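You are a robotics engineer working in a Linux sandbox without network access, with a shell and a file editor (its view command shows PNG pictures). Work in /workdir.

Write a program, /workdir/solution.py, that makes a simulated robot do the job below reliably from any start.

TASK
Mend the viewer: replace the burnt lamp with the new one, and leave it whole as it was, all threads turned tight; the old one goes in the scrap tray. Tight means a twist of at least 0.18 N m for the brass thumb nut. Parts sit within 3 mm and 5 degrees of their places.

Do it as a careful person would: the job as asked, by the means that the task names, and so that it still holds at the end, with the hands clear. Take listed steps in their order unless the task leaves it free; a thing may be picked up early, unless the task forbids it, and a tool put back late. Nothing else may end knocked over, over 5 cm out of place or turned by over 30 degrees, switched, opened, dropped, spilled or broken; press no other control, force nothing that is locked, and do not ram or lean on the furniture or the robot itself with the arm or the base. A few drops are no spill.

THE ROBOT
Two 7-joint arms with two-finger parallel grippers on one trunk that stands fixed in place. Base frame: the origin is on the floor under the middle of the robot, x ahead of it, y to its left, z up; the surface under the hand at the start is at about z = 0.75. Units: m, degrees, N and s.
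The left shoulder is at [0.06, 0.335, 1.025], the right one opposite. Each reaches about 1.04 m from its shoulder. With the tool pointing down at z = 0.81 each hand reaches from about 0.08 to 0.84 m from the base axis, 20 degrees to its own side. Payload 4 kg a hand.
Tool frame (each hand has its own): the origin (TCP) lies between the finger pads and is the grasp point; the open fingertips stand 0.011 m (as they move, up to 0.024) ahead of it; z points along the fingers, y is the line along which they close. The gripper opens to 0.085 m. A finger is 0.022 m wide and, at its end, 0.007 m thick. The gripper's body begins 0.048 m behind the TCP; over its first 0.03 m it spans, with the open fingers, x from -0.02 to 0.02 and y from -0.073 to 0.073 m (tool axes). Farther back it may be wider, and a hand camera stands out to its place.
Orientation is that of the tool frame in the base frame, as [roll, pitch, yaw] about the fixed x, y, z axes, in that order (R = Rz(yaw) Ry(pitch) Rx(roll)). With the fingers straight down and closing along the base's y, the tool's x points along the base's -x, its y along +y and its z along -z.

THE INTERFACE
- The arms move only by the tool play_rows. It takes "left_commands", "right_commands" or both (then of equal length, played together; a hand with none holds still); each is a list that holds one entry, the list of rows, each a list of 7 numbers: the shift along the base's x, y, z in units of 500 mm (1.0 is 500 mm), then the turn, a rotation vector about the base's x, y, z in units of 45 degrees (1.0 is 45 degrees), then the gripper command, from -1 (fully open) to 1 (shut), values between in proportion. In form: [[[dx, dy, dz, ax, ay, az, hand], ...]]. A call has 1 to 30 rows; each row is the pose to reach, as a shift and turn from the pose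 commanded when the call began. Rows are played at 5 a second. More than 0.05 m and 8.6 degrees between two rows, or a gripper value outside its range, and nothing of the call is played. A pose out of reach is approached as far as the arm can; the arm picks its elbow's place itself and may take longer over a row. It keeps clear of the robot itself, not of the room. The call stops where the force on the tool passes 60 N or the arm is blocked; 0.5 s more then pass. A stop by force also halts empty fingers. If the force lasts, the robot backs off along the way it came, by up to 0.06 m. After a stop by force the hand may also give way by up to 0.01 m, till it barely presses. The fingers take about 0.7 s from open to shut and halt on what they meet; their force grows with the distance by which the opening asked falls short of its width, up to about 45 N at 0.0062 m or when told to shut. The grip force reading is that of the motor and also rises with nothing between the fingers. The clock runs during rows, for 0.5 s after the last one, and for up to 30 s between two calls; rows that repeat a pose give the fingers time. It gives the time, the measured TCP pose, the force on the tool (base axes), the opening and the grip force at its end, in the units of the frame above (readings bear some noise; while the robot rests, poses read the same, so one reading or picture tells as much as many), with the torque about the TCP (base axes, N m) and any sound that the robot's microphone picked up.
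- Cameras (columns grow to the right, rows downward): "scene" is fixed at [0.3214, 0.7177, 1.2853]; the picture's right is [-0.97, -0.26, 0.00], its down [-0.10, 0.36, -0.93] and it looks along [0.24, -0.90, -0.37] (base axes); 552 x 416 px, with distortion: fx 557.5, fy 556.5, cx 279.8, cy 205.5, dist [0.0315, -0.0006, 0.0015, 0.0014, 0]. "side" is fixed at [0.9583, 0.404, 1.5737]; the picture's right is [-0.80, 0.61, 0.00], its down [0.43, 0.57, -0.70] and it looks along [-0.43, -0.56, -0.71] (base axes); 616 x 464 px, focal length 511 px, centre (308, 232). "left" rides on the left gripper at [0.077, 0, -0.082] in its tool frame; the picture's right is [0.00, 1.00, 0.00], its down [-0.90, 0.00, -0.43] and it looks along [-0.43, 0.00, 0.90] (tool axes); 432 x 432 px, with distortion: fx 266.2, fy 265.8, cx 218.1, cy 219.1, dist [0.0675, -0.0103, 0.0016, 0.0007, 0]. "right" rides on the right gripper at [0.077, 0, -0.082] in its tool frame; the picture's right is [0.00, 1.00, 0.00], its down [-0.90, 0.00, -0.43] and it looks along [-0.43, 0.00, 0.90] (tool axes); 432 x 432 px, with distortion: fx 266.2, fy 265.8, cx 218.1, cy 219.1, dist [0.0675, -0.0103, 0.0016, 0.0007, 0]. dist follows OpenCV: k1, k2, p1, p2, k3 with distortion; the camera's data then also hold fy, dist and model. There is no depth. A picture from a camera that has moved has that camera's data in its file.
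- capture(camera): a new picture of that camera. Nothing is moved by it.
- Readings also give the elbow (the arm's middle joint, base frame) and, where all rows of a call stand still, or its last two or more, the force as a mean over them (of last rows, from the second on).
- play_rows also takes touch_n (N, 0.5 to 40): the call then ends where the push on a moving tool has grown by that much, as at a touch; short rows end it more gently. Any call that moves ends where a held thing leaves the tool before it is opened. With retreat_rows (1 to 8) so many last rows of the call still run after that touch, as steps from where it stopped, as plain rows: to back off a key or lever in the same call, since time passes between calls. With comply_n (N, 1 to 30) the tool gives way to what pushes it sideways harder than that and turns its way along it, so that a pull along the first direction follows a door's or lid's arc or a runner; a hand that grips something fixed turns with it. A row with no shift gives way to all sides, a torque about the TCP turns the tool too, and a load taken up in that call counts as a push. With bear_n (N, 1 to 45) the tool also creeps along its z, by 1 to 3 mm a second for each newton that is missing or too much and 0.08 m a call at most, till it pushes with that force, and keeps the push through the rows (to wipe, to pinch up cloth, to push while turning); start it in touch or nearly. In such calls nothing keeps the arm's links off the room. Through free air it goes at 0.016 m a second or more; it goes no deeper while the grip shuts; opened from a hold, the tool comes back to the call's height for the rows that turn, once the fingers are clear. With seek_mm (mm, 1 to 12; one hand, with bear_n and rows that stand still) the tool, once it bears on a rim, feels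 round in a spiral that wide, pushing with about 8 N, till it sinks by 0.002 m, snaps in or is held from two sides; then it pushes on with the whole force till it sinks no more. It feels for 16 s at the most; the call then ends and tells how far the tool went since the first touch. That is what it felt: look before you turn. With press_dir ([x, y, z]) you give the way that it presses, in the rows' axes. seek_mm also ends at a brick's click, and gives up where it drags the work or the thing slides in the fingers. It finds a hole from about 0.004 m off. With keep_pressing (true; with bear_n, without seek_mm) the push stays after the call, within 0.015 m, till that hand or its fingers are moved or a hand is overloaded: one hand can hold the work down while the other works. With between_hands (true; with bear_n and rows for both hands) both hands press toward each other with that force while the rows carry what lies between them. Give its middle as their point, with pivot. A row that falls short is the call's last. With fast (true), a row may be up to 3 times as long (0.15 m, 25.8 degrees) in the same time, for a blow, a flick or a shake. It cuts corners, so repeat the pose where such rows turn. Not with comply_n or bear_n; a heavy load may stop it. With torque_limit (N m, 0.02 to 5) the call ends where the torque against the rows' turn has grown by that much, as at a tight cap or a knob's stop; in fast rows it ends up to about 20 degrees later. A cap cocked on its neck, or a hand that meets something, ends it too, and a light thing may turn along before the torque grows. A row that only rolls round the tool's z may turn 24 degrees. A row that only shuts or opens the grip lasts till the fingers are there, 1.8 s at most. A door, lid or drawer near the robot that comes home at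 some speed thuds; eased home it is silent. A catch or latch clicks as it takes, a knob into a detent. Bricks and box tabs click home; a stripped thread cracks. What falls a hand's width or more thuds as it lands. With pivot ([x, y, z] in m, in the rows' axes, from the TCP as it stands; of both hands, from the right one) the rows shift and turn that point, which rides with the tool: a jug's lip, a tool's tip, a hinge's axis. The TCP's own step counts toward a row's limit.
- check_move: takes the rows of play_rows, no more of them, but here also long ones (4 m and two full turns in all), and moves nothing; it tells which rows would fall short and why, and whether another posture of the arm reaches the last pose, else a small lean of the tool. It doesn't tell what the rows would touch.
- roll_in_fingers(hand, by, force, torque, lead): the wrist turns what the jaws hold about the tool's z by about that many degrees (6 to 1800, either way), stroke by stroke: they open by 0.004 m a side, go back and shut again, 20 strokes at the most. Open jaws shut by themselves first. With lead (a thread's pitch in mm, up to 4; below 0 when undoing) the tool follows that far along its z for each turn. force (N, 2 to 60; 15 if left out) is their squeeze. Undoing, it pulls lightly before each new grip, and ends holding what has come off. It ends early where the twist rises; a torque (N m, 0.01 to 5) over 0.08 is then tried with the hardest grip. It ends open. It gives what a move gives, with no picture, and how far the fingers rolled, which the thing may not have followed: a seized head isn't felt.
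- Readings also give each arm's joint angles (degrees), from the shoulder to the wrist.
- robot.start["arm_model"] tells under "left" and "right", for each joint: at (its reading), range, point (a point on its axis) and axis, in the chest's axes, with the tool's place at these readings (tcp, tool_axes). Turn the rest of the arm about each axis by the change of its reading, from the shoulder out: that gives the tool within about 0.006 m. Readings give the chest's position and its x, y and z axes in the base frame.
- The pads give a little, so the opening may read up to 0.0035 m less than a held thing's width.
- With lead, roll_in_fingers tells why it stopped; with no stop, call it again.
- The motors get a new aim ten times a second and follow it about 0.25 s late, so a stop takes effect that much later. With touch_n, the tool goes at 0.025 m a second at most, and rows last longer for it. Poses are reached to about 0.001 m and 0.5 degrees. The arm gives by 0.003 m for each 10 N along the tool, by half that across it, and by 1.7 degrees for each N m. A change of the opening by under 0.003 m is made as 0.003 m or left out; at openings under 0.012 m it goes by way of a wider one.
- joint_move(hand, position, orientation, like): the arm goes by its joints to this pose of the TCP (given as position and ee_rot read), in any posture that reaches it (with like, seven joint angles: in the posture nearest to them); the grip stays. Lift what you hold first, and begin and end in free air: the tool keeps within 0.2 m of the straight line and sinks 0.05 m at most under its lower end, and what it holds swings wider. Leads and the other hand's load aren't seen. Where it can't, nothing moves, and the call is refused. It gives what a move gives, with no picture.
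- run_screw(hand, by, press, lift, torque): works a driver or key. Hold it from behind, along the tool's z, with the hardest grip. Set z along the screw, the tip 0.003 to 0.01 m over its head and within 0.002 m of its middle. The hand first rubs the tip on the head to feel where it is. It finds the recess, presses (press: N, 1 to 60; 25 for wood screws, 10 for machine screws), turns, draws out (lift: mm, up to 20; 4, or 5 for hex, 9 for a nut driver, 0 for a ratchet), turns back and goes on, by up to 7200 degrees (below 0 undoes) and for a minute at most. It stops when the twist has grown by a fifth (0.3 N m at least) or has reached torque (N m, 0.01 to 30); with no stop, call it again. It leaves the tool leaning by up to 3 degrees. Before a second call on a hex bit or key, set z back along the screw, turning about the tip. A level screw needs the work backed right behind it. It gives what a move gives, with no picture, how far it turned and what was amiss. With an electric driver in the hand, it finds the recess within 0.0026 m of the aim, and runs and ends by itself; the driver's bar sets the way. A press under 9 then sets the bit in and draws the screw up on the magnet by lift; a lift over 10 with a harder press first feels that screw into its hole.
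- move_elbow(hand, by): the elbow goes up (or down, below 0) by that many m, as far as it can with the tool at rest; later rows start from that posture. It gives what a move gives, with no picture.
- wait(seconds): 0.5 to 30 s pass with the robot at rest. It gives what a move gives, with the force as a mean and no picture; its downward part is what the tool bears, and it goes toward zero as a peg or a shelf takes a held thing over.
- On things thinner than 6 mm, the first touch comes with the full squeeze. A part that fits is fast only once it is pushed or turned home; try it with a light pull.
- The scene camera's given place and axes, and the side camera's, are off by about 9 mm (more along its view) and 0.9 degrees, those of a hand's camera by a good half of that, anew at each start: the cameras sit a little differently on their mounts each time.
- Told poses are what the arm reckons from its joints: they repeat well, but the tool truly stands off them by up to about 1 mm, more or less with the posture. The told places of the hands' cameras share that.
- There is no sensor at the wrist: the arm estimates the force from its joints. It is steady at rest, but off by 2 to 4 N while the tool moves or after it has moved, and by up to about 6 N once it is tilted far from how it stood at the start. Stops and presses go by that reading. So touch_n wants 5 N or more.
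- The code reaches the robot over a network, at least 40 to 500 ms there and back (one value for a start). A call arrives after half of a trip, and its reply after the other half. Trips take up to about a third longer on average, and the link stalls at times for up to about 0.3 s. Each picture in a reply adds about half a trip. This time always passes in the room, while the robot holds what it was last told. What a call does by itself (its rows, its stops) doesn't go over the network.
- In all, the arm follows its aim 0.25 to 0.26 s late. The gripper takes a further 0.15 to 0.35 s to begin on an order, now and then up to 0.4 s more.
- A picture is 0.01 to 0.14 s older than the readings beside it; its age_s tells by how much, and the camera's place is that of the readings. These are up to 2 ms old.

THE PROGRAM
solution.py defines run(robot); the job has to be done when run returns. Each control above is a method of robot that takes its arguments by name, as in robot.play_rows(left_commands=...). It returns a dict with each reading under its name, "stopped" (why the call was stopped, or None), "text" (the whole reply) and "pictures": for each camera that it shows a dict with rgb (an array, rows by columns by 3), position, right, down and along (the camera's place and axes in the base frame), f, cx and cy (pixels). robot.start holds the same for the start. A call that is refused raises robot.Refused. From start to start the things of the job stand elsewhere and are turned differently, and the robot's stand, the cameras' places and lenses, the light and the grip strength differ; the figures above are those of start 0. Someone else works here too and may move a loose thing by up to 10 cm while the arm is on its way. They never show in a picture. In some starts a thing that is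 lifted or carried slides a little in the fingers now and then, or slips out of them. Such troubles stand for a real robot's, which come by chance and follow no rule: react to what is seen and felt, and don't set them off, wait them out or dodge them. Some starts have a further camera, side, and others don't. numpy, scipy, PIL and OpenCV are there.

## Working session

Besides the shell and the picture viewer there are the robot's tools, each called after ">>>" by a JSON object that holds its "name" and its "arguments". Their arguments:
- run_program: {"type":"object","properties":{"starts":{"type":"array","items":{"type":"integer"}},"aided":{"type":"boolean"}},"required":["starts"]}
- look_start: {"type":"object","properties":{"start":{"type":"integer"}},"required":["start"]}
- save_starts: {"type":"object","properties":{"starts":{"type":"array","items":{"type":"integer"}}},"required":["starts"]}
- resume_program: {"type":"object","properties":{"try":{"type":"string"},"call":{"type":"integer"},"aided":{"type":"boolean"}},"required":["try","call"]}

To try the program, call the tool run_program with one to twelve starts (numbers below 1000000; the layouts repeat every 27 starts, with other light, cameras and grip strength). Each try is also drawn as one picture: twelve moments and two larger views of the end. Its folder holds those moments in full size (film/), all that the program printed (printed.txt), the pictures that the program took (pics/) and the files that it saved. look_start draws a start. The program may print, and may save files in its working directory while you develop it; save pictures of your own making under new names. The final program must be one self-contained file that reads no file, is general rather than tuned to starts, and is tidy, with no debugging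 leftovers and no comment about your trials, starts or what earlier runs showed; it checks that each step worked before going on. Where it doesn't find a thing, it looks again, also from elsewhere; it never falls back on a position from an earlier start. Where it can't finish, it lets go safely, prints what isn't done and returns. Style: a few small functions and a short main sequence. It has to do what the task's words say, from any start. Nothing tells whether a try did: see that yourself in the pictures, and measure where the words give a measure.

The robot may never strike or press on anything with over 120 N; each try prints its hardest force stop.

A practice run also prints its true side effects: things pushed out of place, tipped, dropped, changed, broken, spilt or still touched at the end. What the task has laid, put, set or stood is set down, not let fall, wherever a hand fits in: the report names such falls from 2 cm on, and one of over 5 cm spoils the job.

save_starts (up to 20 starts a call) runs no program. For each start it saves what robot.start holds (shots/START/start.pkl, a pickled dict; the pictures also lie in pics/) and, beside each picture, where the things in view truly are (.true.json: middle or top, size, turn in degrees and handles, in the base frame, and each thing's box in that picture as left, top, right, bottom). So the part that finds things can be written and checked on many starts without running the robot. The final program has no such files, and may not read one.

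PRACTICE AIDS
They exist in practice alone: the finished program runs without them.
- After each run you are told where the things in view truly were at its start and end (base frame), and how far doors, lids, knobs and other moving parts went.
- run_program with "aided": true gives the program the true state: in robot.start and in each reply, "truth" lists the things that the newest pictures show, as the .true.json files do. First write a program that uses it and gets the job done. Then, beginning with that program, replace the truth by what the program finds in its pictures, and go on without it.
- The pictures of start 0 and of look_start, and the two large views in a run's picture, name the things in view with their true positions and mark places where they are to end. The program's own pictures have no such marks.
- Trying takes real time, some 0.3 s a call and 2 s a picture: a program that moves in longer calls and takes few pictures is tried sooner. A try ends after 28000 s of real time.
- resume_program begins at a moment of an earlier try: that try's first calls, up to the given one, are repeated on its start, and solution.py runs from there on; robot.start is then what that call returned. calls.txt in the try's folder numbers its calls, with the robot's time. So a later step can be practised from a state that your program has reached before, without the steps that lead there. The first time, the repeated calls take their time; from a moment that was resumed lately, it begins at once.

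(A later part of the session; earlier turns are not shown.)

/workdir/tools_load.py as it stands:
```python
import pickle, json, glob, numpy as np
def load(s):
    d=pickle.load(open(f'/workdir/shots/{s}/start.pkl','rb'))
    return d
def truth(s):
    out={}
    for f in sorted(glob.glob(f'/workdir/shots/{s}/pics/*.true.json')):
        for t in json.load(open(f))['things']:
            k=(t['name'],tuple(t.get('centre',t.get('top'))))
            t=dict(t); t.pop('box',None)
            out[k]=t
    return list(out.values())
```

```bash
cd /workdir; ls runs/003_start0 runs/003_start0/pics; head -c 7000 runs/003_start0/printed.txt | tail -c 5000; cat runs/003_start0/calls.txt
```

```text
runs/003_start0:
calls.txt
film
film.png
pics
printed.txt
solution.py

runs/003_start0/pics:
000_left.json
000_left.png
000_right.json
000_right.png
000_scene.json
000_scene.png
000_side.json
000_side.png
005_right.json
005_right.png
008_right.json
008_right.png
012_right.json
012_right.png
015_right.json
015_right.png
019_right.json
019_right.png
022_right.json
022_right.png
026_right.json
026_right.png
028_right.json
028_right.png
031_right.json
031_right.png
033_right.json
033_right.png
038_right.json
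038_right.png
040_right.json
040_right.png
042_right.json
042_right.png
, 'tilt': 0, 'foot_top_z': [0.772, 0.808]}, {'name': 'stage plate', 'centre': [0.482, -0.01, 0.814], 'size': [0.17, 0.05, 0.012], 'yaw': -60.0, 'tilt': 0, 'foot_top_z': [0.808, 0.82]}, {'name': 'camera bridge', 'centre': [0.482, -0.01, 0.901], 'size': [0.17, 0.036, 0.062], 'yaw': -60.0, 'tilt': 0, 'foot_top_z': [0.87, 0.932]}, {'name': 'black spacer sleeve', 'centre': [0.447, 0.05, 0.845], 'size': [0.02, 0.02, 0.05], 'yaw': -60.0, 'tilt': 0, 'foot_top_z': [0.82, 0.87]}, {'name': 'black spacer sleeve', 'centre': [0.517, -0.071, 0.845], 'size': [0.02, 0.02, 0.05], 'yaw': -60.0, 'tilt': 0, 'foot_top_z': [0.82, 0.87]}, {'name': 'brass thumb nut', 'centre': [0.447, 0.05, 0.889], 'size': [0.03, 0.03, 0.015], 'yaw': -60.0, 'tilt': 0, 'foot_top_z': [0.882, 0.897]}, {'name': 'brass thumb nut', 'centre': [0.517, -0.071, 0.889], 'size': [0.03, 0.03, 0.015], 'yaw': -60.0, 'tilt': 0, 'foot_top_z': [0.882, 0.897]}, {'name': 'scrap tray', 'top': [0.73, -0.007, 0.753], 'size': [0.084, 0.064], 'yaw': -44.0}]
 t 3.8 cmd [0.35 0.4  1.15] pos [0.3505 0.4004 1.1499] rot [-179.8, 0.3, 180.0] F [-0.5  0.1 -0.2] T [-0.01, -0.24, 0.09] gap 0.0853 0.1 J [-92.8, 18.2, -102.6, 88.2, 17.6, 95.4, 171.4] stop None
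t: 3.8
left_position: [0.3505, 0.4004, 1.1499]
left_ee_rot: [-179.8, 0.3, 180.0]
left_force: [-0.5, 0.1, -0.2]
left_ft_torque: [-0.01, -0.24, 0.09]
left_finger_gap: 0.0853
left_finger_force: 0.1
left_joint angles: [-92.8, 18.2, -102.6, 88.2, 17.6, 95.4, 171.4]
left_elbow: [0.041, 0.455, 1.426]
right_position: [0.3318, -0.1777, 1.1802]
right_ee_rot: [-180.0, 0.0, 180.0]
right_force: [0.2, 2.3, -1.2]
right_ft_torque: [-0.25, -0.02, -0.02]
right_finger_gap: 0.0853
right_finger_force: 0.0
right_joint angles: [27.0, 0.1, -2.0, 81.8, 0.0, 98.1, 151.0]
right_elbow: [0.063, -0.3348, 1.446]
left joints allow a turn about the tool's z of: [40.0, -360.0]
chest position: [0.0001, 0.0001, 1.0248]
chest axes: [[1.0, 0.0, 0.0], [0.0, 1.0, 0.0], [0.0, 0.0, 1.0]]
dict_keys(['stopped', 'text', 't', 'left_position', 'left_ee_rot', 'left_force', 'left_ft_torque', 'left_finger_gap', 'left_finger_force', 'left_joint angles', 'left_elbow', 'right_position', 'right_ee_rot', 'right_force', 'right_ft_torque', 'right_finger_gap', 'right_finger_force', 'right_joint angles', 'right_elbow', "left joints allow a turn about the tool's z of", 'chest position', 'chest axes', 'truth', 'pictures']) []
 t 8.7 cmd [ 0.74 -0.2   1.  ] pos [ 0.7392 -0.2001  1.001 ] rot [179.9, 25.0, 180.0] F [1.  1.8 0.5] T [-0.11, 0.04, 0.01] gap 0.0853 0.0 J [15.6, 37.8, 4.7, 66.1, 2.9, 51.7, 166.2] stop None
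 t 11.8 cmd [ 0.72 -0.2   0.93] pos [ 0.7197 -0.1995  0.9295] rot [179.9, 25.0, 180.0] F [ 1.6  0.1 -0.6] T [0.29, 0.21, -0.07] gap 0.0853 0.0 J [14.6, 38.9, 1.7, 78.0, 7.2, 39.0, 161.8] stop None
 t 15.2 cmd [ 0.74 -0.1   1.  ] pos [ 0.7392 -0.0996  1.    ] rot [179.9, 25.0, 180.0] F [1.7 1.  0.4] T [0.03, 0.13, 0.02] gap 0.0853 0.1 J [23.8, 42.6, 2.6, 57.3, 8.8, 57.1, 154.5] stop None
 t 17.8 cmd [ 0.72 -0.1   0.93] pos [ 0.7202 -0.0996  0.9306] rot [179.9, 25.1, 180.0] F [ 1.2  2.4 -1.7] T [-0.03, -0.27, -0.24] gap 0.0853 0.2 J [25.4, 42.9, 4.0, 69.9, 9.7, 44.3, 151.4] stop None
 t 21.6 cmd [0.74 0.   1.  ] pos [0.7403 0.     1.0008] rot [179.9, 25.1, 180.0] F [ 3.2  1.5 -0.2] T [-0.04, 0.39, -0.02] gap 0.0853 0.1 J [31.7, 50.7, 2.6, 41.0, 11.3, 66.7, 147.0] stop None
 t 24.3 cmd [0.72 0.   0.93] pos [7.196e-01 4.000e-04 9.295e-01] rot [179.9, 25.0, 180.0] F [1.4 1.4 1.1] T [-0.07, 0.04, -0.02] gap 0.0853 0.1 J [33.7, 49.7, 4.5, 56.3, 11.6, 53.1, 143.3] stop None
taken
 t 28.9 cmd [ 0.482 -0.01   1.   ] pos [ 0.4887 -0.0099  0.9911] rot [-179.8, 1.4, -150.0] F [-1.4  0.9 -1. ] T [0.04, -0.23, -0.12] gap 0.0853 0.0 J [29.8, 32.8, -12.4, 72.5, 7.4, 74.0, 167.9] stop None
 t 30.3 cmd [ 0.4127 -0.05    0.96  ] pos [ 0.4194 -0.0505  0.9499] rot [-179.9, 1.4, -150.2] F [ 0.1  1.9 -1.7] T [-0.05, -0.12, -0.03] gap 0.0853 0.0 J [28.2, 24.9, -14.0, 94.0, 7.2, 60.5, 165.4] stop None
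 t 31.8 cmd [ 0.4127 -0.05    0.85  ] pos [ 0.4189 -0.0504  0.84  ] rot [-179.9, 1.2, -150.1] F [-0.2  0.6  0.3] T [-0.04, -0.21, 0.03] gap 0.0853 0.0 J [28.0, 34.5, -14.7, 102.4, 12.5, 43.5, 160.7] stop None
 t 33.1 cmd [ 0.4127 -0.05    0.8   ] pos [ 0.4196 -0.0493  0.79  ] rot [-179.9, 1.2, -150.1] F [-0.4  0.3 -1. ] T [0.06, -0.1, 0.09] gap 0.0853 0.1 J [29.1, 39.9, -13.3, 104.5, 15.0, 36.2, 158.5] stop None
 t 38.4 cmd [ 0.593 -0.215  0.85 ] pos [ 0.5998 -0.2147  0.8398] rot [180.0, 1.6, -179.9] F [-1.2  0.3 -1.9] T [0.08, -0.28, -0.06] gap 0.0853 0.0 J [8.4, 43.5, -6.5, 82.2, 6.0, 53.1, 163.5] stop None
 t 39.7 cmd [ 0.593 -0.215  0.8  ] pos [ 0.5998 -0.215   0.7908] rot [180.0, 1.6, -179.9] F [-0.4 -0.1 -1.2] T [0.17, -0.17, -0.08] gap 0.0853 0.3 J [7.0, 47.9, -8.9, 84.3, 9.5, 46.9, 160.8] stop None
 t 40.8 cmd [ 0.593 -0.215  0.775] pos [ 0.5996 -0.2146  0.7654] rot [180.0, 1.6, -179.9] F [-1.7  1.1 -0.1] T [0.09, -0.43, -0.01] gap 0.0853 0.0 J [7.1, 50.3, -8.7, 85.0, 10.2, 43.9, 160.2] stop None
1 3.8 s play_rows
2 7.2 s play_rows
3 8.7 s play_rows
4 8.8 s capture
5 9.8 s play_rows
6 11.8 s play_rows
7 12.0 s capture
8 13.8 s play_rows
9 15.2 s play_rows
10 15.3 s capture
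11 16.5 s play_rows
12 17.8 s play_rows
13 17.9 s capture
14 20.1 s play_rows
15 21.6 s play_rows
16 21.8 s capture
17 22.9 s play_rows
18 24.3 s play_rows
19 24.5 s capture
20 26.7 s play_rows
21 28.9 s play_rows
22 29.1 s capture
23 30.3 s play_rows
24 30.4 s capture
25 31.8 s play_rows
26 32.0 s capture
27 33.1 s play_rows
28 33.3 s capture
29 35.1 s play_rows
30 36.9 s play_rows
31 38.4 s play_rows
32 38.5 s capture
33 39.7 s play_rows
34 39.8 s capture
35 40.8 s play_rows
36 41.0 s capture
```

```bash
cd /workdir; cat > mont.py <<'E'
import sys,cv2,numpy as np,glob
def mont(files,out,n=3,sc=1.5,crop=None):
    ims=[]
    for f in files:
        im=cv2.imread(f) if isinstance(f,str) else f
        if crop: im=im[crop[1]:crop[3],crop[0]:crop[2]]
        im=cv2.resize(im,None,fx=sc,fy=sc,interpolation=cv2.INTER_CUBIC)
        if isinstance(f,str): cv2.putText(im,f.split('/')[-1][:-4],(5,20),0,0.6,(0,255,255),2)
        ims.append(im)
    h=max(i.shape[0] for i in ims); w=max(i.shape[1] for i in ims)
    ims=[cv2.copyMakeBorder(i,0,h-i.shape[0],0,w-i.shape[1],0) for i in ims]
    while len(ims)%n: ims.append(np.zeros_like(ims[0]))
    cv2.imwrite(out,np.vstack([np.hstack(ims[i:i+n]) for i in range(0,len(ims),n)]))
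if __name__=='__main__':
    mont(sys.argv[4:],sys.argv[1],int(sys.argv[2]),float(sys.argv[3]))
E
P=runs/003_start0/pics; python3 mont.py v/a.jpg 2 2 $P/{005,012,015,022}_right.png;  python3 mont.py v/b.jpg 3 1.5 $P/{026,028,031,033,040,042}_right.png
```

```text
(no output)
```

View /workdir/v/a.jpg

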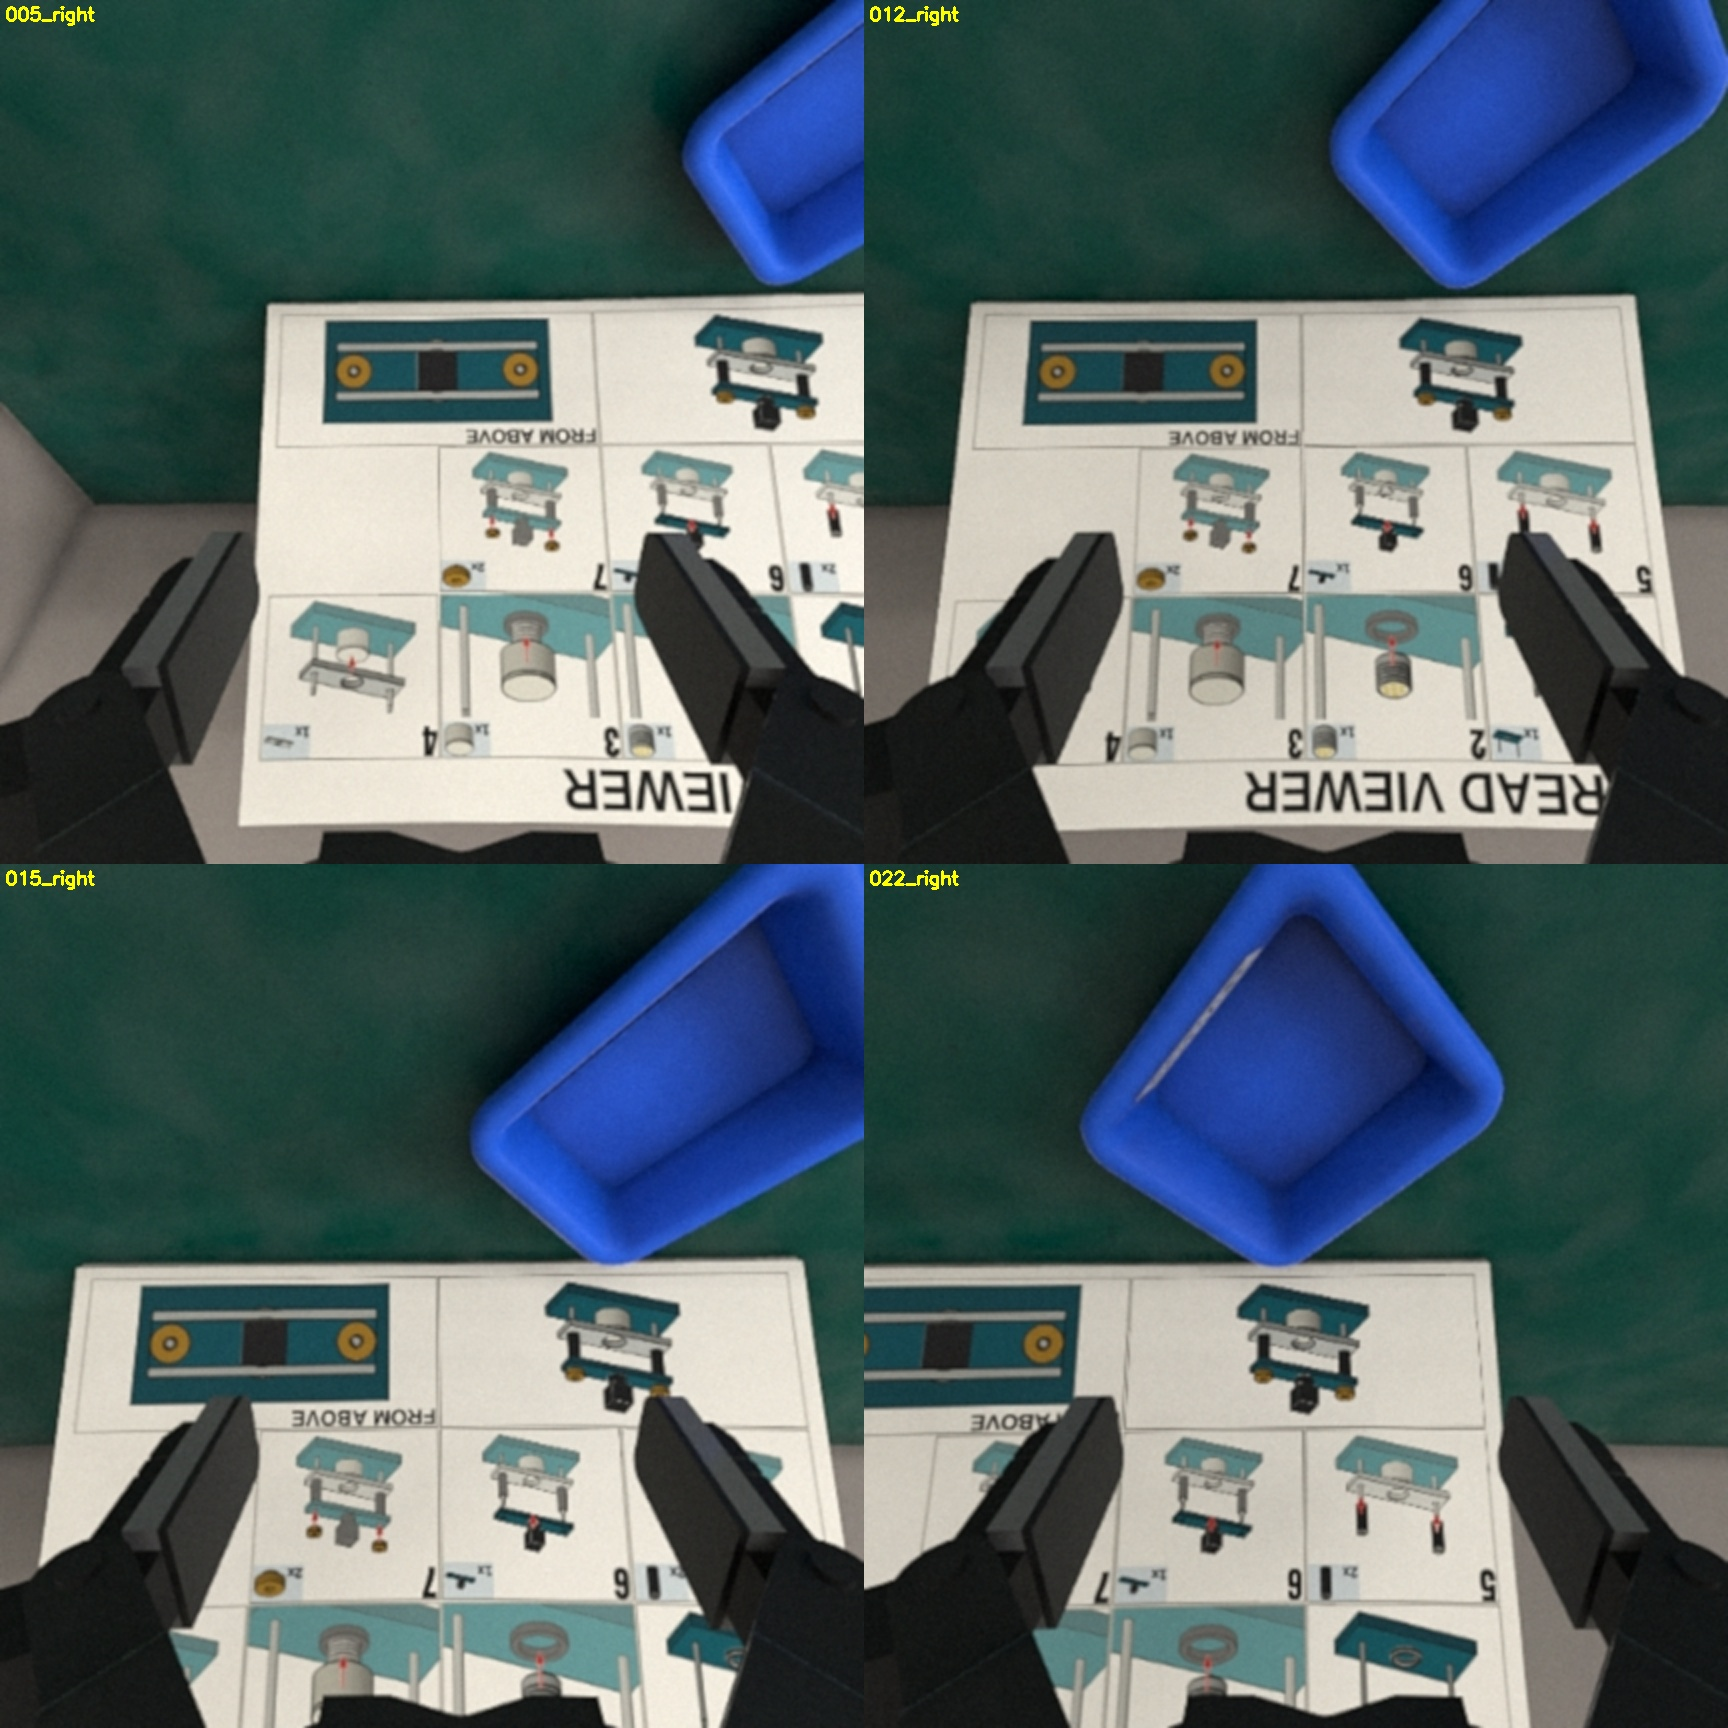

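View /workdir/v/b.jpg

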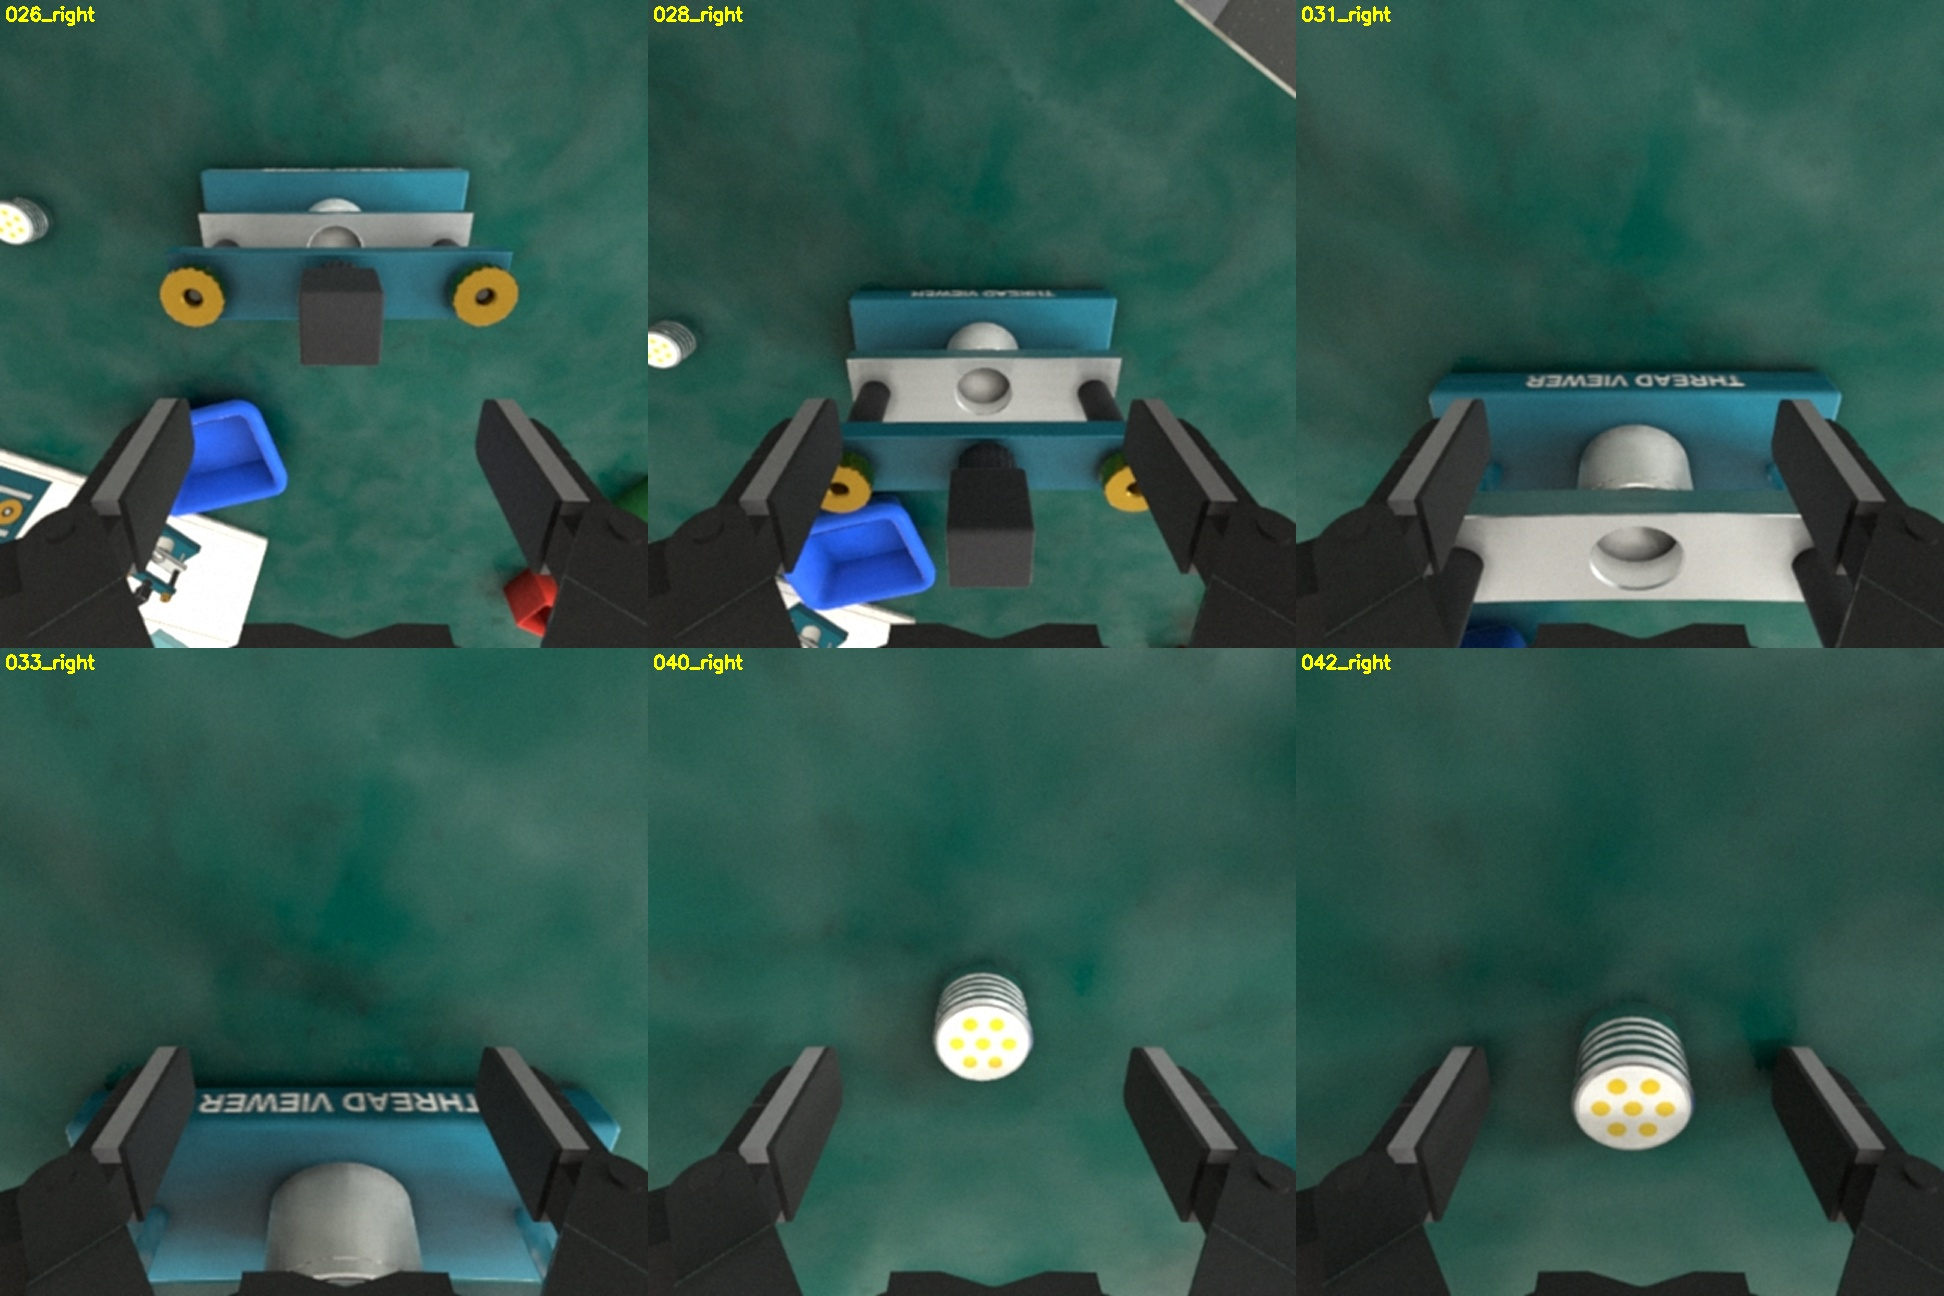

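```bash
cd /workdir; python3 -c "
from tools_load import *
for s in range(27):
    T=truth(s)
    nuts=[np.array(t['centre']) for t in T if t['name']=='brass thumb nut']
    lamp=[np.array(t['centre']) for t in T if t['name']=='lamp'][0]
    tray=[np.array(t.get('centre',t.get('top'))) for t in T if t['name']=='scrap tray'][0]
    def w(p,z,sg): return np.linalg.norm([p[0]-0.06,p[1]-sg*0.335,z+0.3095-1.025])
    print(s,' '.join('%s: nuts %.3f %.3f  lamp %.3f tray %.3f |'%(n,w(nuts[0],.935,sg),w(nuts[1],.935,sg),w(lamp,.8,sg),w(tray,.82,sg)) for n,sg in (('L',1),('R',-1))))
"
grep -n -i -E "short|reach" runs/003_start0/printed.txt | head
```

```text
0 L: nuts 0.528 0.650  lamp 0.771 tray 0.759 | R: nuts 0.588 0.572  lamp 0.553 tray 0.753 |
1 L: nuts 0.727 0.736  lamp 0.494 tray 0.769 | R: nuts 0.902 0.802  lamp 0.621 tray 0.641 |
2 L: nuts 0.601 0.723  lamp 0.759 tray 0.757 | R: nuts 0.758 0.780  lamp 0.658 tray 0.534 |
3 L: nuts 0.676 0.586  lamp 0.610 tray 0.725 | R: nuts 0.716 0.593  lamp 0.781 tray 0.487 |
4 L: nuts 0.787 0.684  lamp 0.726 tray 0.794 | R: nuts 0.779 0.652  lamp 0.863 tray 0.525 |
5 L: nuts 0.733 0.760  lamp 0.606 tray 0.683 | R: nuts 0.770 0.675  lamp 0.590 tray 0.507 |
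6 L: nuts 0.569 0.630  lamp 0.438 tray 0.713 | R: nuts 0.786 0.710  lamp 0.582 tray 0.593 |
7 L: nuts 0.565 0.645  lamp 0.736 tray 0.725 | R: nuts 0.708 0.643  lamp 0.797 tray 0.487 |
8 L: nuts 0.741 0.712  lamp 0.476 tray 0.567 | R: nuts 0.865 0.742  lamp 0.629 tray 0.559 |
9 L: nuts 0.583 0.703  lamp 0.522 tray 0.721 | R: nuts 0.760 0.775  lamp 0.818 tray 0.584 |
10 L: nuts 0.560 0.603  lamp 0.661 tray 0.763 | R: nuts 0.708 0.605  lamp 0.567 tray 0.477 |
11 L: nuts 0.593 0.692  lamp 0.576 tray 0.780 | R: nuts 0.615 0.566  lamp 0.705 tray 0.680 |
12 L: nuts 0.520 0.593  lamp 0.689 tray 0.748 | R: nuts 0.669 0.584  lamp 0.831 tray 0.717 |
13 L: nuts 0.645 0.763  lamp 0.609 tray 0.833 | R: nuts 0.699 0.704  lamp 0.772 tray 0.521 |
14 L: nuts 0.732 0.723  lamp 0.392 tray 0.757 | R: nuts 0.821 0.705  lamp 0.625 tray 0.534 |
15 L: nuts 0.588 0.680  lamp 0.769 tray 0.616 | R: nuts 0.833 0.807  lamp 0.667 tray 0.609 |
16 L: nuts 0.493 0.615  lamp 0.702 tray 0.779 | R: nuts 0.629 0.623  lamp 0.756 tray 0.672 |
17 L: nuts 0.492 0.619  lamp 0.700 tray 0.743 | R: nuts 0.604 0.613  lamp 0.796 tray 0.740 |
18 L: nuts 0.555 0.661  lamp 0.725 tray 0.828 | R: nuts 0.699 0.671  lamp 0.751 tray 0.630 |
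19 L: nuts 0.615 0.740  lamp 0.569 tray 0.780 | R: nuts 0.609 0.621  lamp 0.735 tray 0.755 |
20 L: nuts 0.715 0.636  lamp 0.580 tray 0.757 | R: nuts 0.804 0.671  lamp 0.808 tray 0.534 |
21 L: nuts 0.692 0.733  lamp 0.532 tray 0.757 | R: nuts 0.853 0.773  lamp 0.609 tray 0.534 |
22 L: nuts 0.616 0.657  lamp 0.687 tray 0.782 | R: nuts 0.745 0.650  lamp 0.882 tray 0.632 |
23 L: nuts 0.595 0.674  lamp 0.506 tray 0.794 | R: nuts 0.655 0.584  lamp 0.645 tray 0.525 |
24 L: nuts 0.654 0.745  lamp 0.575 tray 0.677 | R: nuts 0.837 0.813  lamp 0.608 tray 0.568 |
25 L: nuts 0.634 0.668  lamp 0.509 tray 0.680 | R: nuts 0.796 0.702  lamp 0.545 tray 0.586 |
26 L: nuts 0.667 0.744  lamp 0.468 tray 0.763 | R: nuts 0.677 0.616  lamp 0.527 tray 0.477 |
```

```bash
cd /workdir; cat > lib0.py <<'E'
import numpy as np, pickle, re
from scipy.spatial.transform import Rotation as Rot
np.set_printoptions(suppress=True,precision=4,linewidth=200)
def down(yaw):
    return Rot.from_euler('z',yaw,degrees=True)*Rot.from_euler('xyz',[180,0,180],degrees=True)
KEYS=('t:','left_','right_','chest')
def extra(rep): return ' | '.join(l for l in rep['text'].split('\n') if not l.startswith(KEYS))
class Arm:
    def __init__(s,robot,side):
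        s.r=robot; s.side=side; s.take(robot.start,True); s.g=grip(s.gap) if robot.start[side+'_finger_force']<3 else 1.0
    def take(s,rep,sync):
        s.rep=rep
        s.mp=np.array(rep[s.side+'_position'],float); s.mR=Rot.from_euler('xyz',rep[s.side+'_ee_rot'],degrees=True)
        s.gap=rep[s.side+'_finger_gap']; s.F=np.array(rep[s.side+'_force'])
        if sync or np.linalg.norm(s.mp-s.p)>0.004: s.p=s.mp.copy(); s.R=s.mR
    def go(s,p=None,R=None,g=None,step=0.045,turn=8,hold=0,tag='',**kw):
        p=s.p if p is None else np.array(p,float); R=s.R if R is None else R
        if g is not None: s.g=g
        while True:
            d=p-s.p; rv=(R*s.R.inv()).as_rotvec(degrees=True)
            n=max(1,int(np.ceil(max(np.linalg.norm(d)/step,np.linalg.norm(rv)/turn))))
            m=min(n,30-hold)
            rows=[list(d*k/n/0.5)+list(rv*k/n/45)+[s.g] for k in range(1,m+1)]
            rows+= [rows[-1]]*hold
            rep=s.r.play_rows(**{s.side+'_commands':[[list(map(float,r)) for r in rows]]},**kw)
            s.p=s.p+d*m/n; s.R=Rot.from_rotvec(rv*m/n,degrees=True)*s.R
            want=s.p.copy()
            s.take(rep,rep['stopped'] is not None)
            s.show(tag,want)
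            if rep['stopped'] or m==n: break
        return rep
    def roll(s,**kw):
        rep=s.r.roll_in_fingers(hand=s.side,**kw); s.take(rep,True); s.show('roll %s'%kw); s.g=grip(s.gap) if rep[s.side+'_finger_force']<3 else 1.0; return rep
    def show(s,tag='',want=None):
        r=s.rep
        print(s.side[0],tag,'t',r['t'],'cmd',want,'pos',s.mp,'rot',r[s.side+'_ee_rot'],'F',s.F,'T',r[s.side+'_ft_torque'],'gap',s.gap,r[s.side+'_finger_force'],'J7',r[s.side+'_joint angles'][-1],'stop',r['stopped'],extra(r))
    def cap(s,c=None,pr=True):
        rep=s.r.capture(camera=c or s.side)
        if pr and 'truth' in rep: print('   truth',[(t['name'][-8:],t.get('centre'),t['yaw'],t.get('tilt')) for t in rep['truth'] if 'centre' in t])
        return rep
def grip(w): return float(np.clip(1-2*w/0.085,-1,1))
def thing(rep,name): return [t for t in rep['truth'] if t['name']==name]
def P(xy,z): return np.array([xy[0],xy[1],z])
E
cat lib0.py > solution.py; cat >> solution.py <<'E'
def run(robot):
    L=Arm(robot,'left'); R=Arm(robot,'right')
    L.go([0.35,0.4,1.15])
    n=[np.array(t['centre']) for t in thing(robot.start,'brass thumb nut')]
    R.go(P(n[0],1.0),down(30),grip(0.05))
    R.go(P(n[0],0.94)); R.cap()
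    R.go(P(n[0],0.908),step=0.01); R.cap(); R.cap('scene')
    R.go(g=1.0,hold=3); R.cap(); 
    R.roll(by=-360,force=30,lead=-1.25); R.cap()
    R.roll(by=-1800,force=20,lead=-1.25); R.cap()
    R.roll(by=-1800,force=20,lead=-1.25); R.cap(); R.cap('scene'); R.cap('side')
E
```

```text
(no output)
```

>>> {"name": "run_program", "arguments": {"starts": [0], "aided": true}}

```text
start 0: the program ran to its end; ended at 194 s after 17 calls; force stops 0; side effects: none; picture: runs/004_start0/film.png
truly, at the start (base frame, m): viewer base middle [0.482, -0.01, 0.821], turned -60.0 degrees; lamp middle [0.593, -0.215, 0.763], turned 90.0 degrees; white diffuser middle [0.482, -0.01, 0.79], turned -60.0 degrees; stage plate middle [0.482, -0.01, 0.814], turned -60.0 degrees; camera bridge middle [0.482, -0.01, 0.901], turned -60.0 degrees; black spacer sleeve middle [0.447, 0.05, 0.845], turned -60.0 degrees; black spacer sleeve middle [0.517, -0.071, 0.845], turned -60.0 degrees; brass thumb nut middle [0.447, 0.05, 0.889], turned -60.0 degrees; brass thumb nut middle [0.517, -0.071, 0.889], turned -60.0 degrees; scrap tray top [0.73, -0.007, 0.753], turned -44.0 degrees
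truly, at the end (base frame, m): viewer base middle [0.482, -0.01, 0.821], turned -60.0 degrees; lamp middle [0.593, -0.215, 0.763], turned 90.0 degrees; white diffuser middle [0.482, -0.01, 0.79], turned -60.0 degrees; stage plate middle [0.482, -0.01, 0.814], turned -60.0 degrees; camera bridge middle [0.482, -0.01, 0.901], turned -60.0 degrees; black spacer sleeve middle [0.447, 0.05, 0.845], turned -60.0 degrees; black spacer sleeve middle [0.518, -0.071, 0.845], turned -60.0 degrees; brass thumb nut middle [0.447, 0.05, 0.896], turned -31.0 degrees; brass thumb nut middle [0.517, -0.07, 0.889], turned -60.0 degrees; scrap tray top [0.73, -0.007, 0.753], turned -44.0 degrees; scrap tray middle [0.73, -0.007, 0.77], turned 136.0 degrees; green catch cup middle [0.565, 0.435, 0.771], turned -90.0 degrees
: -1.25} t 121.0 cmd None pos [0.4467 0.0504 0.9144] rot [-179.6, 0.2, -119.8] F [-0.1 -0.6 -0.4] T [0.16, -0.05, -0.05] gap 0.0449 0.1 J7 168.0 stop None fingers rolled: -750.0 | strokes: 5
   truth [('wer base', [0.482, -0.01, 0.821], -60.0, 0), ('lamp', [0.593, -0.215, 0.763], 90.0, 0), ('diffuser', [0.482, -0.01, 0.79], -60.0, 0), ('ge plate', [0.482, -0.01, 0.814], -60.0, 0), ('a bridge', [0.482, -0.01, 0.901], -60.0, 0), ('r sleeve', [0.447, 0.05, 0.845], -60.0, 0), ('r sleeve', [0.518, -0.071, 0.845], -60.0, 0), ('humb nut', [0.447, 0.05, 0.893], -30.0, 0), ('humb nut', [0.517, -0.07, 0.889], -60.0, 0), ('rap tray', [0.73, -0.007, 0.77], 136.0, 0), ('atch cup', [0.565, 0.435, 0.771], -90.0, 0)]
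r roll {'by': -1800, 'force': 20, 'lead': -1.25} t 192.9 cmd None pos [0.4471 0.0504 0.9169] rot [179.4, 0.5, -120.1] F [-0.5  0.2 -0.2] T [0.27, -0.06, 0.11] gap 0.0449 0.0 J7 167.5 stop None fingers rolled: -720.0 | strokes: 5
   truth [('wer base', [0.482, -0.01, 0.821], -60.0, 0), ('lamp', [0.593, -0.215, 0.763], 90.0, 0), ('diffuser', [0.482, -0.01, 0.79], -60.0, 0), ('ge plate', [0.482, -0.01, 0.814], -60.0, 0), ('a bridge', [0.482, -0.01, 0.901], -60.0, 0), ('r sleeve', [0.447, 0.05, 0.845], -60.0, 0), ('r sleeve', [0.518, -0.071, 0.845], -60.0, 0), ('humb nut', [0.447, 0.05, 0.896], -31.0, 0), ('humb nut', [0.517, -0.07, 0.889], -60.0, 0), ('rap tray', [0.73, -0.007, 0.77], 136.0, 0), ('atch cup', [0.565, 0.435, 0.771], -90.0, 0)]
   truth [('wer base', [0.482, -0.01, 0.821], -60.0, 0), ('lamp', [0.593, -0.215, 0.763], 90.0, 0), ('diffuser', [0.482, -0.01, 0.79], -60.0, 0), ('ge plate', [0.482, -0.01, 0.814], -60.0, 0), ('a bridge', [0.482, -0.01, 0.901], -60.0, 0), ('r sleeve', [0.447, 0.05, 0.845], -60.0, 0), ('r sleeve', [0.518, -0.071, 0.845], -60.0, 0), ('humb nut', [0.447, 0.05, 0.896], -31.0, 0), ('humb nut', [0.517, -0.07, 0.889], -60.0, 0), ('rap tray', [0.73, -0.007, 0.77], 136.0, 0), ('atch cup', [0.565, 0.435, 0.771], -90.0, 0)]
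   truth [('wer base', [0.482, -0.01, 0.821], -60.0, 0), ('lamp', [0.593, -0.215, 0.763], 90.0, 0), ('diffuser', [0.482, -0.01, 0.79], -60.0, 0), ('ge plate', [0.482, -0.01, 0.814], -60.0, 0), ('a bridge', [0.482, -0.01, 0.901], -60.0, 0), ('r sleeve', [0.447, 0.05, 0.845], -60.0, 0), ('r sleeve', [0.518, -0.071, 0.845], -60.0, 0), ('humb nut', [0.447, 0.05, 0.896], -31.0, 0), ('humb nut', [0.517, -0.07, 0.889], -60.0, 0), ('rap tray', [0.73, -0.007, 0.77], 136.0, 0), ('atch cup', [0.565, 0.435, 0.771], -90.0, 0)]
```

```bash
cd /workdir; d=$(ls -d runs/* | tail -1); echo $d; cat $d/printed.txt; ls $d/pics | grep png
```

```text
runs/004_start0
l  t 3.8 cmd [0.35 0.4  1.15] pos [0.3503 0.4004 1.1499] rot [-179.8, 0.2, 180.0] F [-0.6  0.1 -0.3] T [-0.02, -0.22, 0.12] gap 0.0853 0.1 J7 171.5 stop None left joints allow a turn about the tool's z of: [40.0, -360.0]
r  t 5.9 cmd [0.447 0.05  1.   ] pos [0.4473 0.0501 0.9996] rot [179.9, 0.0, -149.9] F [-0.6 -0.4 -0.6] T [0.16, -0.18, 0.2] gap 0.0503 0.1 J7 161.5 stop None right joints allow a turn about the tool's z of: [360.0, -40.0]
r  t 7.0 cmd [0.447 0.05  0.94 ] pos [0.4469 0.0501 0.9401] rot [179.9, -0.1, -149.9] F [ 1.2 -0.5 -0.5] T [0.24, 0.16, 0.15] gap 0.0503 0.1 J7 160.6 stop None right joints allow a turn about the tool's z of: [360.0, -50.0]
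   truth [('wer base', [0.482, -0.01, 0.821], -60.0, 0), ('lamp', [0.593, -0.215, 0.763], 90.0, 0), ('diffuser', [0.482, -0.01, 0.79], -60.0, 0), ('ge plate', [0.482, -0.01, 0.814], -60.0, 0), ('a bridge', [0.482, -0.01, 0.901], -60.0, 0), ('r sleeve', [0.447, 0.05, 0.845], -60.0, 0), ('r sleeve', [0.517, -0.071, 0.845], -60.0, 0), ('humb nut', [0.447, 0.05, 0.889], -60.0, 0), ('humb nut', [0.517, -0.071, 0.889], -60.0, 0), ('rap tray', [0.73, -0.007, 0.77], 136.0, 0), ('atch cup', [0.565, 0.435, 0.771], -90.0, 0)]
r  t 8.7 cmd [0.447 0.05  0.908] pos [0.4469 0.05   0.9079] rot [-180.0, 0.0, -150.0] F [-0.4  1.8  0.9] T [-0.21, -0.16, 0.18] gap 0.0503 0.3 J7 160.0 stop None right joints allow a turn about the tool's z of: [360.0, -50.0]
   truth [('wer base', [0.482, -0.01, 0.821], -60.0, 0), ('lamp', [0.593, -0.215, 0.763], 90.0, 0), ('diffuser', [0.482, -0.01, 0.79], -60.0, 0), ('ge plate', [0.482, -0.01, 0.814], -60.0, 0), ('a bridge', [0.482, -0.01, 0.901], -60.0, 0), ('r sleeve', [0.447, 0.05, 0.845], -60.0, 0), ('r sleeve', [0.517, -0.071, 0.845], -60.0, 0), ('humb nut', [0.447, 0.05, 0.889], -60.0, 0), ('humb nut', [0.517, -0.071, 0.889], -60.0, 0), ('rap tray', [0.73, -0.007, 0.77], 136.0, 0), ('atch cup', [0.565, 0.435, 0.771], -90.0, 0)]
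   truth [('wer base', [0.482, -0.01, 0.821], -60.0, 0), ('lamp', [0.593, -0.215, 0.763], 90.0, 0), ('diffuser', [0.482, -0.01, 0.79], -60.0, 0), ('ge plate', [0.482, -0.01, 0.814], -60.0, 0), ('a bridge', [0.482, -0.01, 0.901], -60.0, 0), ('r sleeve', [0.447, 0.05, 0.845], -60.0, 0), ('r sleeve', [0.517, -0.071, 0.845], -60.0, 0), ('humb nut', [0.447, 0.05, 0.889], -60.0, 0), ('humb nut', [0.517, -0.071, 0.889], -60.0, 0), ('rap tray', [0.73, -0.007, 0.77], 136.0, 0), ('atch cup', [0.565, 0.435, 0.771], -90.0, 0)]
r  t 11.1 cmd [0.447 0.05  0.908] pos [0.4467 0.0504 0.9082] rot [179.9, 0.0, -149.9] F [-1.5  3.3  0.6] T [-0.13, -0.14, 0.13] gap 0.0299 45.0 J7 160.1 stop None right joints allow a turn about the tool's z of: [360.0, -50.0]
   truth [('wer base', [0.482, -0.01, 0.821], -60.0, 0), ('lamp', [0.593, -0.215, 0.763], 90.0, 0), ('diffuser', [0.482, -0.01, 0.79], -60.0, 0), ('ge plate', [0.482, -0.01, 0.814], -60.0, 0), ('a bridge', [0.482, -0.01, 0.901], -60.0, 0), ('r sleeve', [0.447, 0.05, 0.845], -60.0, 0), ('r sleeve', [0.517, -0.071, 0.845], -60.0, 0), ('humb nut', [0.447, 0.05, 0.889], -60.0, 0), ('humb nut', [0.517, -0.071, 0.889], -60.0, 0), ('rap tray', [0.73, -0.007, 0.77], 136.0, 0), ('atch cup', [0.565, 0.435, 0.771], -90.0, 0)]
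r roll {'by': -360, 'force': 30, 'lead': -1.25} t 48.9 cmd None pos [0.4466 0.0504 0.9097] rot [-180.0, 0.0, -150.3] F [ 0.6  2.  -0.3] T [-0.17, 0.09, 0.08] gap 0.0449 0.0 J7 145.3 stop None fingers rolled: -360.0 | strokes: 3
   truth [('wer base', [0.482, -0.01, 0.821], -60.0, 0), ('lamp', [0.593, -0.215, 0.763], 90.0, 0), ('diffuser', [0.482, -0.01, 0.79], -60.0, 0), ('ge plate', [0.482, -0.01, 0.814], -60.0, 0), ('a bridge', [0.482, -0.01, 0.901], -60.0, 0), ('r sleeve', [0.447, 0.05, 0.845], -60.0, 0), ('r sleeve', [0.518, -0.071, 0.845], -60.0, 0), ('humb nut', [0.447, 0.05, 0.891], -60.0, 0), ('humb nut', [0.517, -0.071, 0.889], -60.0, 0), ('rap tray', [0.73, -0.007, 0.77], 136.0, 0), ('atch cup', [0.565, 0.435, 0.771], -90.0, 0)]
r roll {'by': -1800, 'force': 20, 'lead': -1.25} t 121.0 cmd None pos [0.4467 0.0504 0.9144] rot [-179.6, 0.2, -119.8] F [-0.1 -0.6 -0.4] T [0.16, -0.05, -0.05] gap 0.0449 0.1 J7 168.0 stop None fingers rolled: -750.0 | strokes: 5
   truth [('wer base', [0.482, -0.01, 0.821], -60.0, 0), ('lamp', [0.593, -0.215, 0.763], 90.0, 0), ('diffuser', [0.482, -0.01, 0.79], -60.0, 0), ('ge plate', [0.482, -0.01, 0.814], -60.0, 0), ('a bridge', [0.482, -0.01, 0.901], -60.0, 0), ('r sleeve', [0.447, 0.05, 0.845], -60.0, 0), ('r sleeve', [0.518, -0.071, 0.845], -60.0, 0), ('humb nut', [0.447, 0.05, 0.893], -30.0, 0), ('humb nut', [0.517, -0.07, 0.889], -60.0, 0), ('rap tray', [0.73, -0.007, 0.77], 136.0, 0), ('atch cup', [0.565, 0.435, 0.771], -90.0, 0)]
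r roll {'by': -1800, 'force': 20, 'lead': -1.25} t 192.9 cmd None pos [0.4471 0.0504 0.9169] rot [179.4, 0.5, -120.1] F [-0.5  0.2 -0.2] T [0.27, -0.06, 0.11] gap 0.0449 0.0 J7 167.5 stop None fingers rolled: -720.0 | strokes: 5
   truth [('wer base', [0.482, -0.01, 0.821], -60.0, 0), ('lamp', [0.593, -0.215, 0.763], 90.0, 0), ('diffuser', [0.482, -0.01, 0.79], -60.0, 0), ('ge plate', [0.482, -0.01, 0.814], -60.0, 0), ('a bridge', [0.482, -0.01, 0.901], -60.0, 0), ('r sleeve', [0.447, 0.05, 0.845], -60.0, 0), ('r sleeve', [0.518, -0.071, 0.845], -60.0, 0), ('humb nut', [0.447, 0.05, 0.896], -31.0, 0), ('humb nut', [0.517, -0.07, 0.889], -60.0, 0), ('rap tray', [0.73, -0.007, 0.77], 136.0, 0), ('atch cup', [0.565, 0.435, 0.771], -90.0, 0)]
   truth [('wer base', [0.482, -0.01, 0.821], -60.0, 0), ('lamp', [0.593, -0.215, 0.763], 90.0, 0), ('diffuser', [0.482, -0.01, 0.79], -60.0, 0), ('ge plate', [0.482, -0.01, 0.814], -60.0, 0), ('a bridge', [0.482, -0.01, 0.901], -60.0, 0), ('r sleeve', [0.447, 0.05, 0.845], -60.0, 0), ('r sleeve', [0.518, -0.071, 0.845], -60.0, 0), ('humb nut', [0.447, 0.05, 0.896], -31.0, 0), ('humb nut', [0.517, -0.07, 0.889], -60.0, 0), ('rap tray', [0.73, -0.007, 0.77], 136.0, 0), ('atch cup', [0.565, 0.435, 0.771], -90.0, 0)]
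   truth [('wer base', [0.482, -0.01, 0.821], -60.0, 0), ('lamp', [0.593, -0.215, 0.763], 90.0, 0), ('diffuser', [0.482, -0.01, 0.79], -60.0, 0), ('ge plate', [0.482, -0.01, 0.814], -60.0, 0), ('a bridge', [0.482, -0.01, 0.901], -60.0, 0), ('r sleeve', [0.447, 0.05, 0.845], -60.0, 0), ('r sleeve', [0.518, -0.071, 0.845], -60.0, 0), ('humb nut', [0.447, 0.05, 0.896], -31.0, 0), ('humb nut', [0.517, -0.07, 0.889], -60.0, 0), ('rap tray', [0.73, -0.007, 0.77], 136.0, 0), ('atch cup', [0.565, 0.435, 0.771], -90.0, 0)]
000_left.png
000_right.png
000_scene.png
000_side.png
005_right.png
007_right.png
008_scene.png
010_right.png
013_right.png
016_right.png
019_right.png
020_scene.png
021_side.png
```

```bash
cd /workdir; P=runs/004_start0/pics; python3 mont.py v/a.jpg 3 1.5 $P/{005,007,010,019}_right.png $P/020_scene.png $P/021_side.png; ls -la --time-style=full-iso runs/003_start0 runs/004_start0 solution.py
```

```text
-rw-r--r-- 1 agent agent 3083 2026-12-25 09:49:49.629333428 +0000 solution.py

runs/003_start0:
total 932
drwxr-xr-x 4 agent agent   4096 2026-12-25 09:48:35.612946422 +0000 .
drwxr-xr-x 4 agent agent   4096 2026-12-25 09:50:17.392950715 +0000 ..
-rw-r--r-- 1 agent agent    680 1970-01-01 00:00:00.000000000 +0000 calls.txt
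drwxr-xr-x 2 agent agent   4096 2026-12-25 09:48:35.604946421 +0000 film
-rw-r--r-- 1 agent agent 920043 1970-01-01 00:00:00.000000000 +0000 film.png
drwxr-xr-x 2 agent agent   4096 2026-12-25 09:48:27.745745111 +0000 pics
-rw-r--r-- 1 agent agent   5393 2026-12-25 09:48:27.748946090 +0000 printed.txt
-rw-r--r-- 1 agent agent   3131 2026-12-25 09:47:34.020071813 +0000 solution.py

runs/004_start0:
total 948
drwxr-xr-x 4 agent agent   4096 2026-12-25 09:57:21.724968612 +0000 .
drwxr-xr-x 4 agent agent   4096 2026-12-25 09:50:17.392950715 +0000 ..
-rw-r--r-- 1 agent agent    330 1970-01-01 00:00:00.000000000 +0000 calls.txt
drwxr-xr-x 2 agent agent   4096 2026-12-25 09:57:21.720968612 +0000 film
-rw-r--r-- 1 agent agent 934947 1970-01-01 00:00:00.000000000 +0000 film.png
drwxr-xr-x 2 agent agent   4096 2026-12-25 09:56:57.788499732 +0000 pics
-rw-r--r-- 1 agent agent   6494 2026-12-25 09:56:57.796967603 +0000 printed.txt
-rw-r--r-- 1 agent agent   3083 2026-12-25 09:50:17.408450968 +0000 solution.py
```

View /workdir/v/a.jpg

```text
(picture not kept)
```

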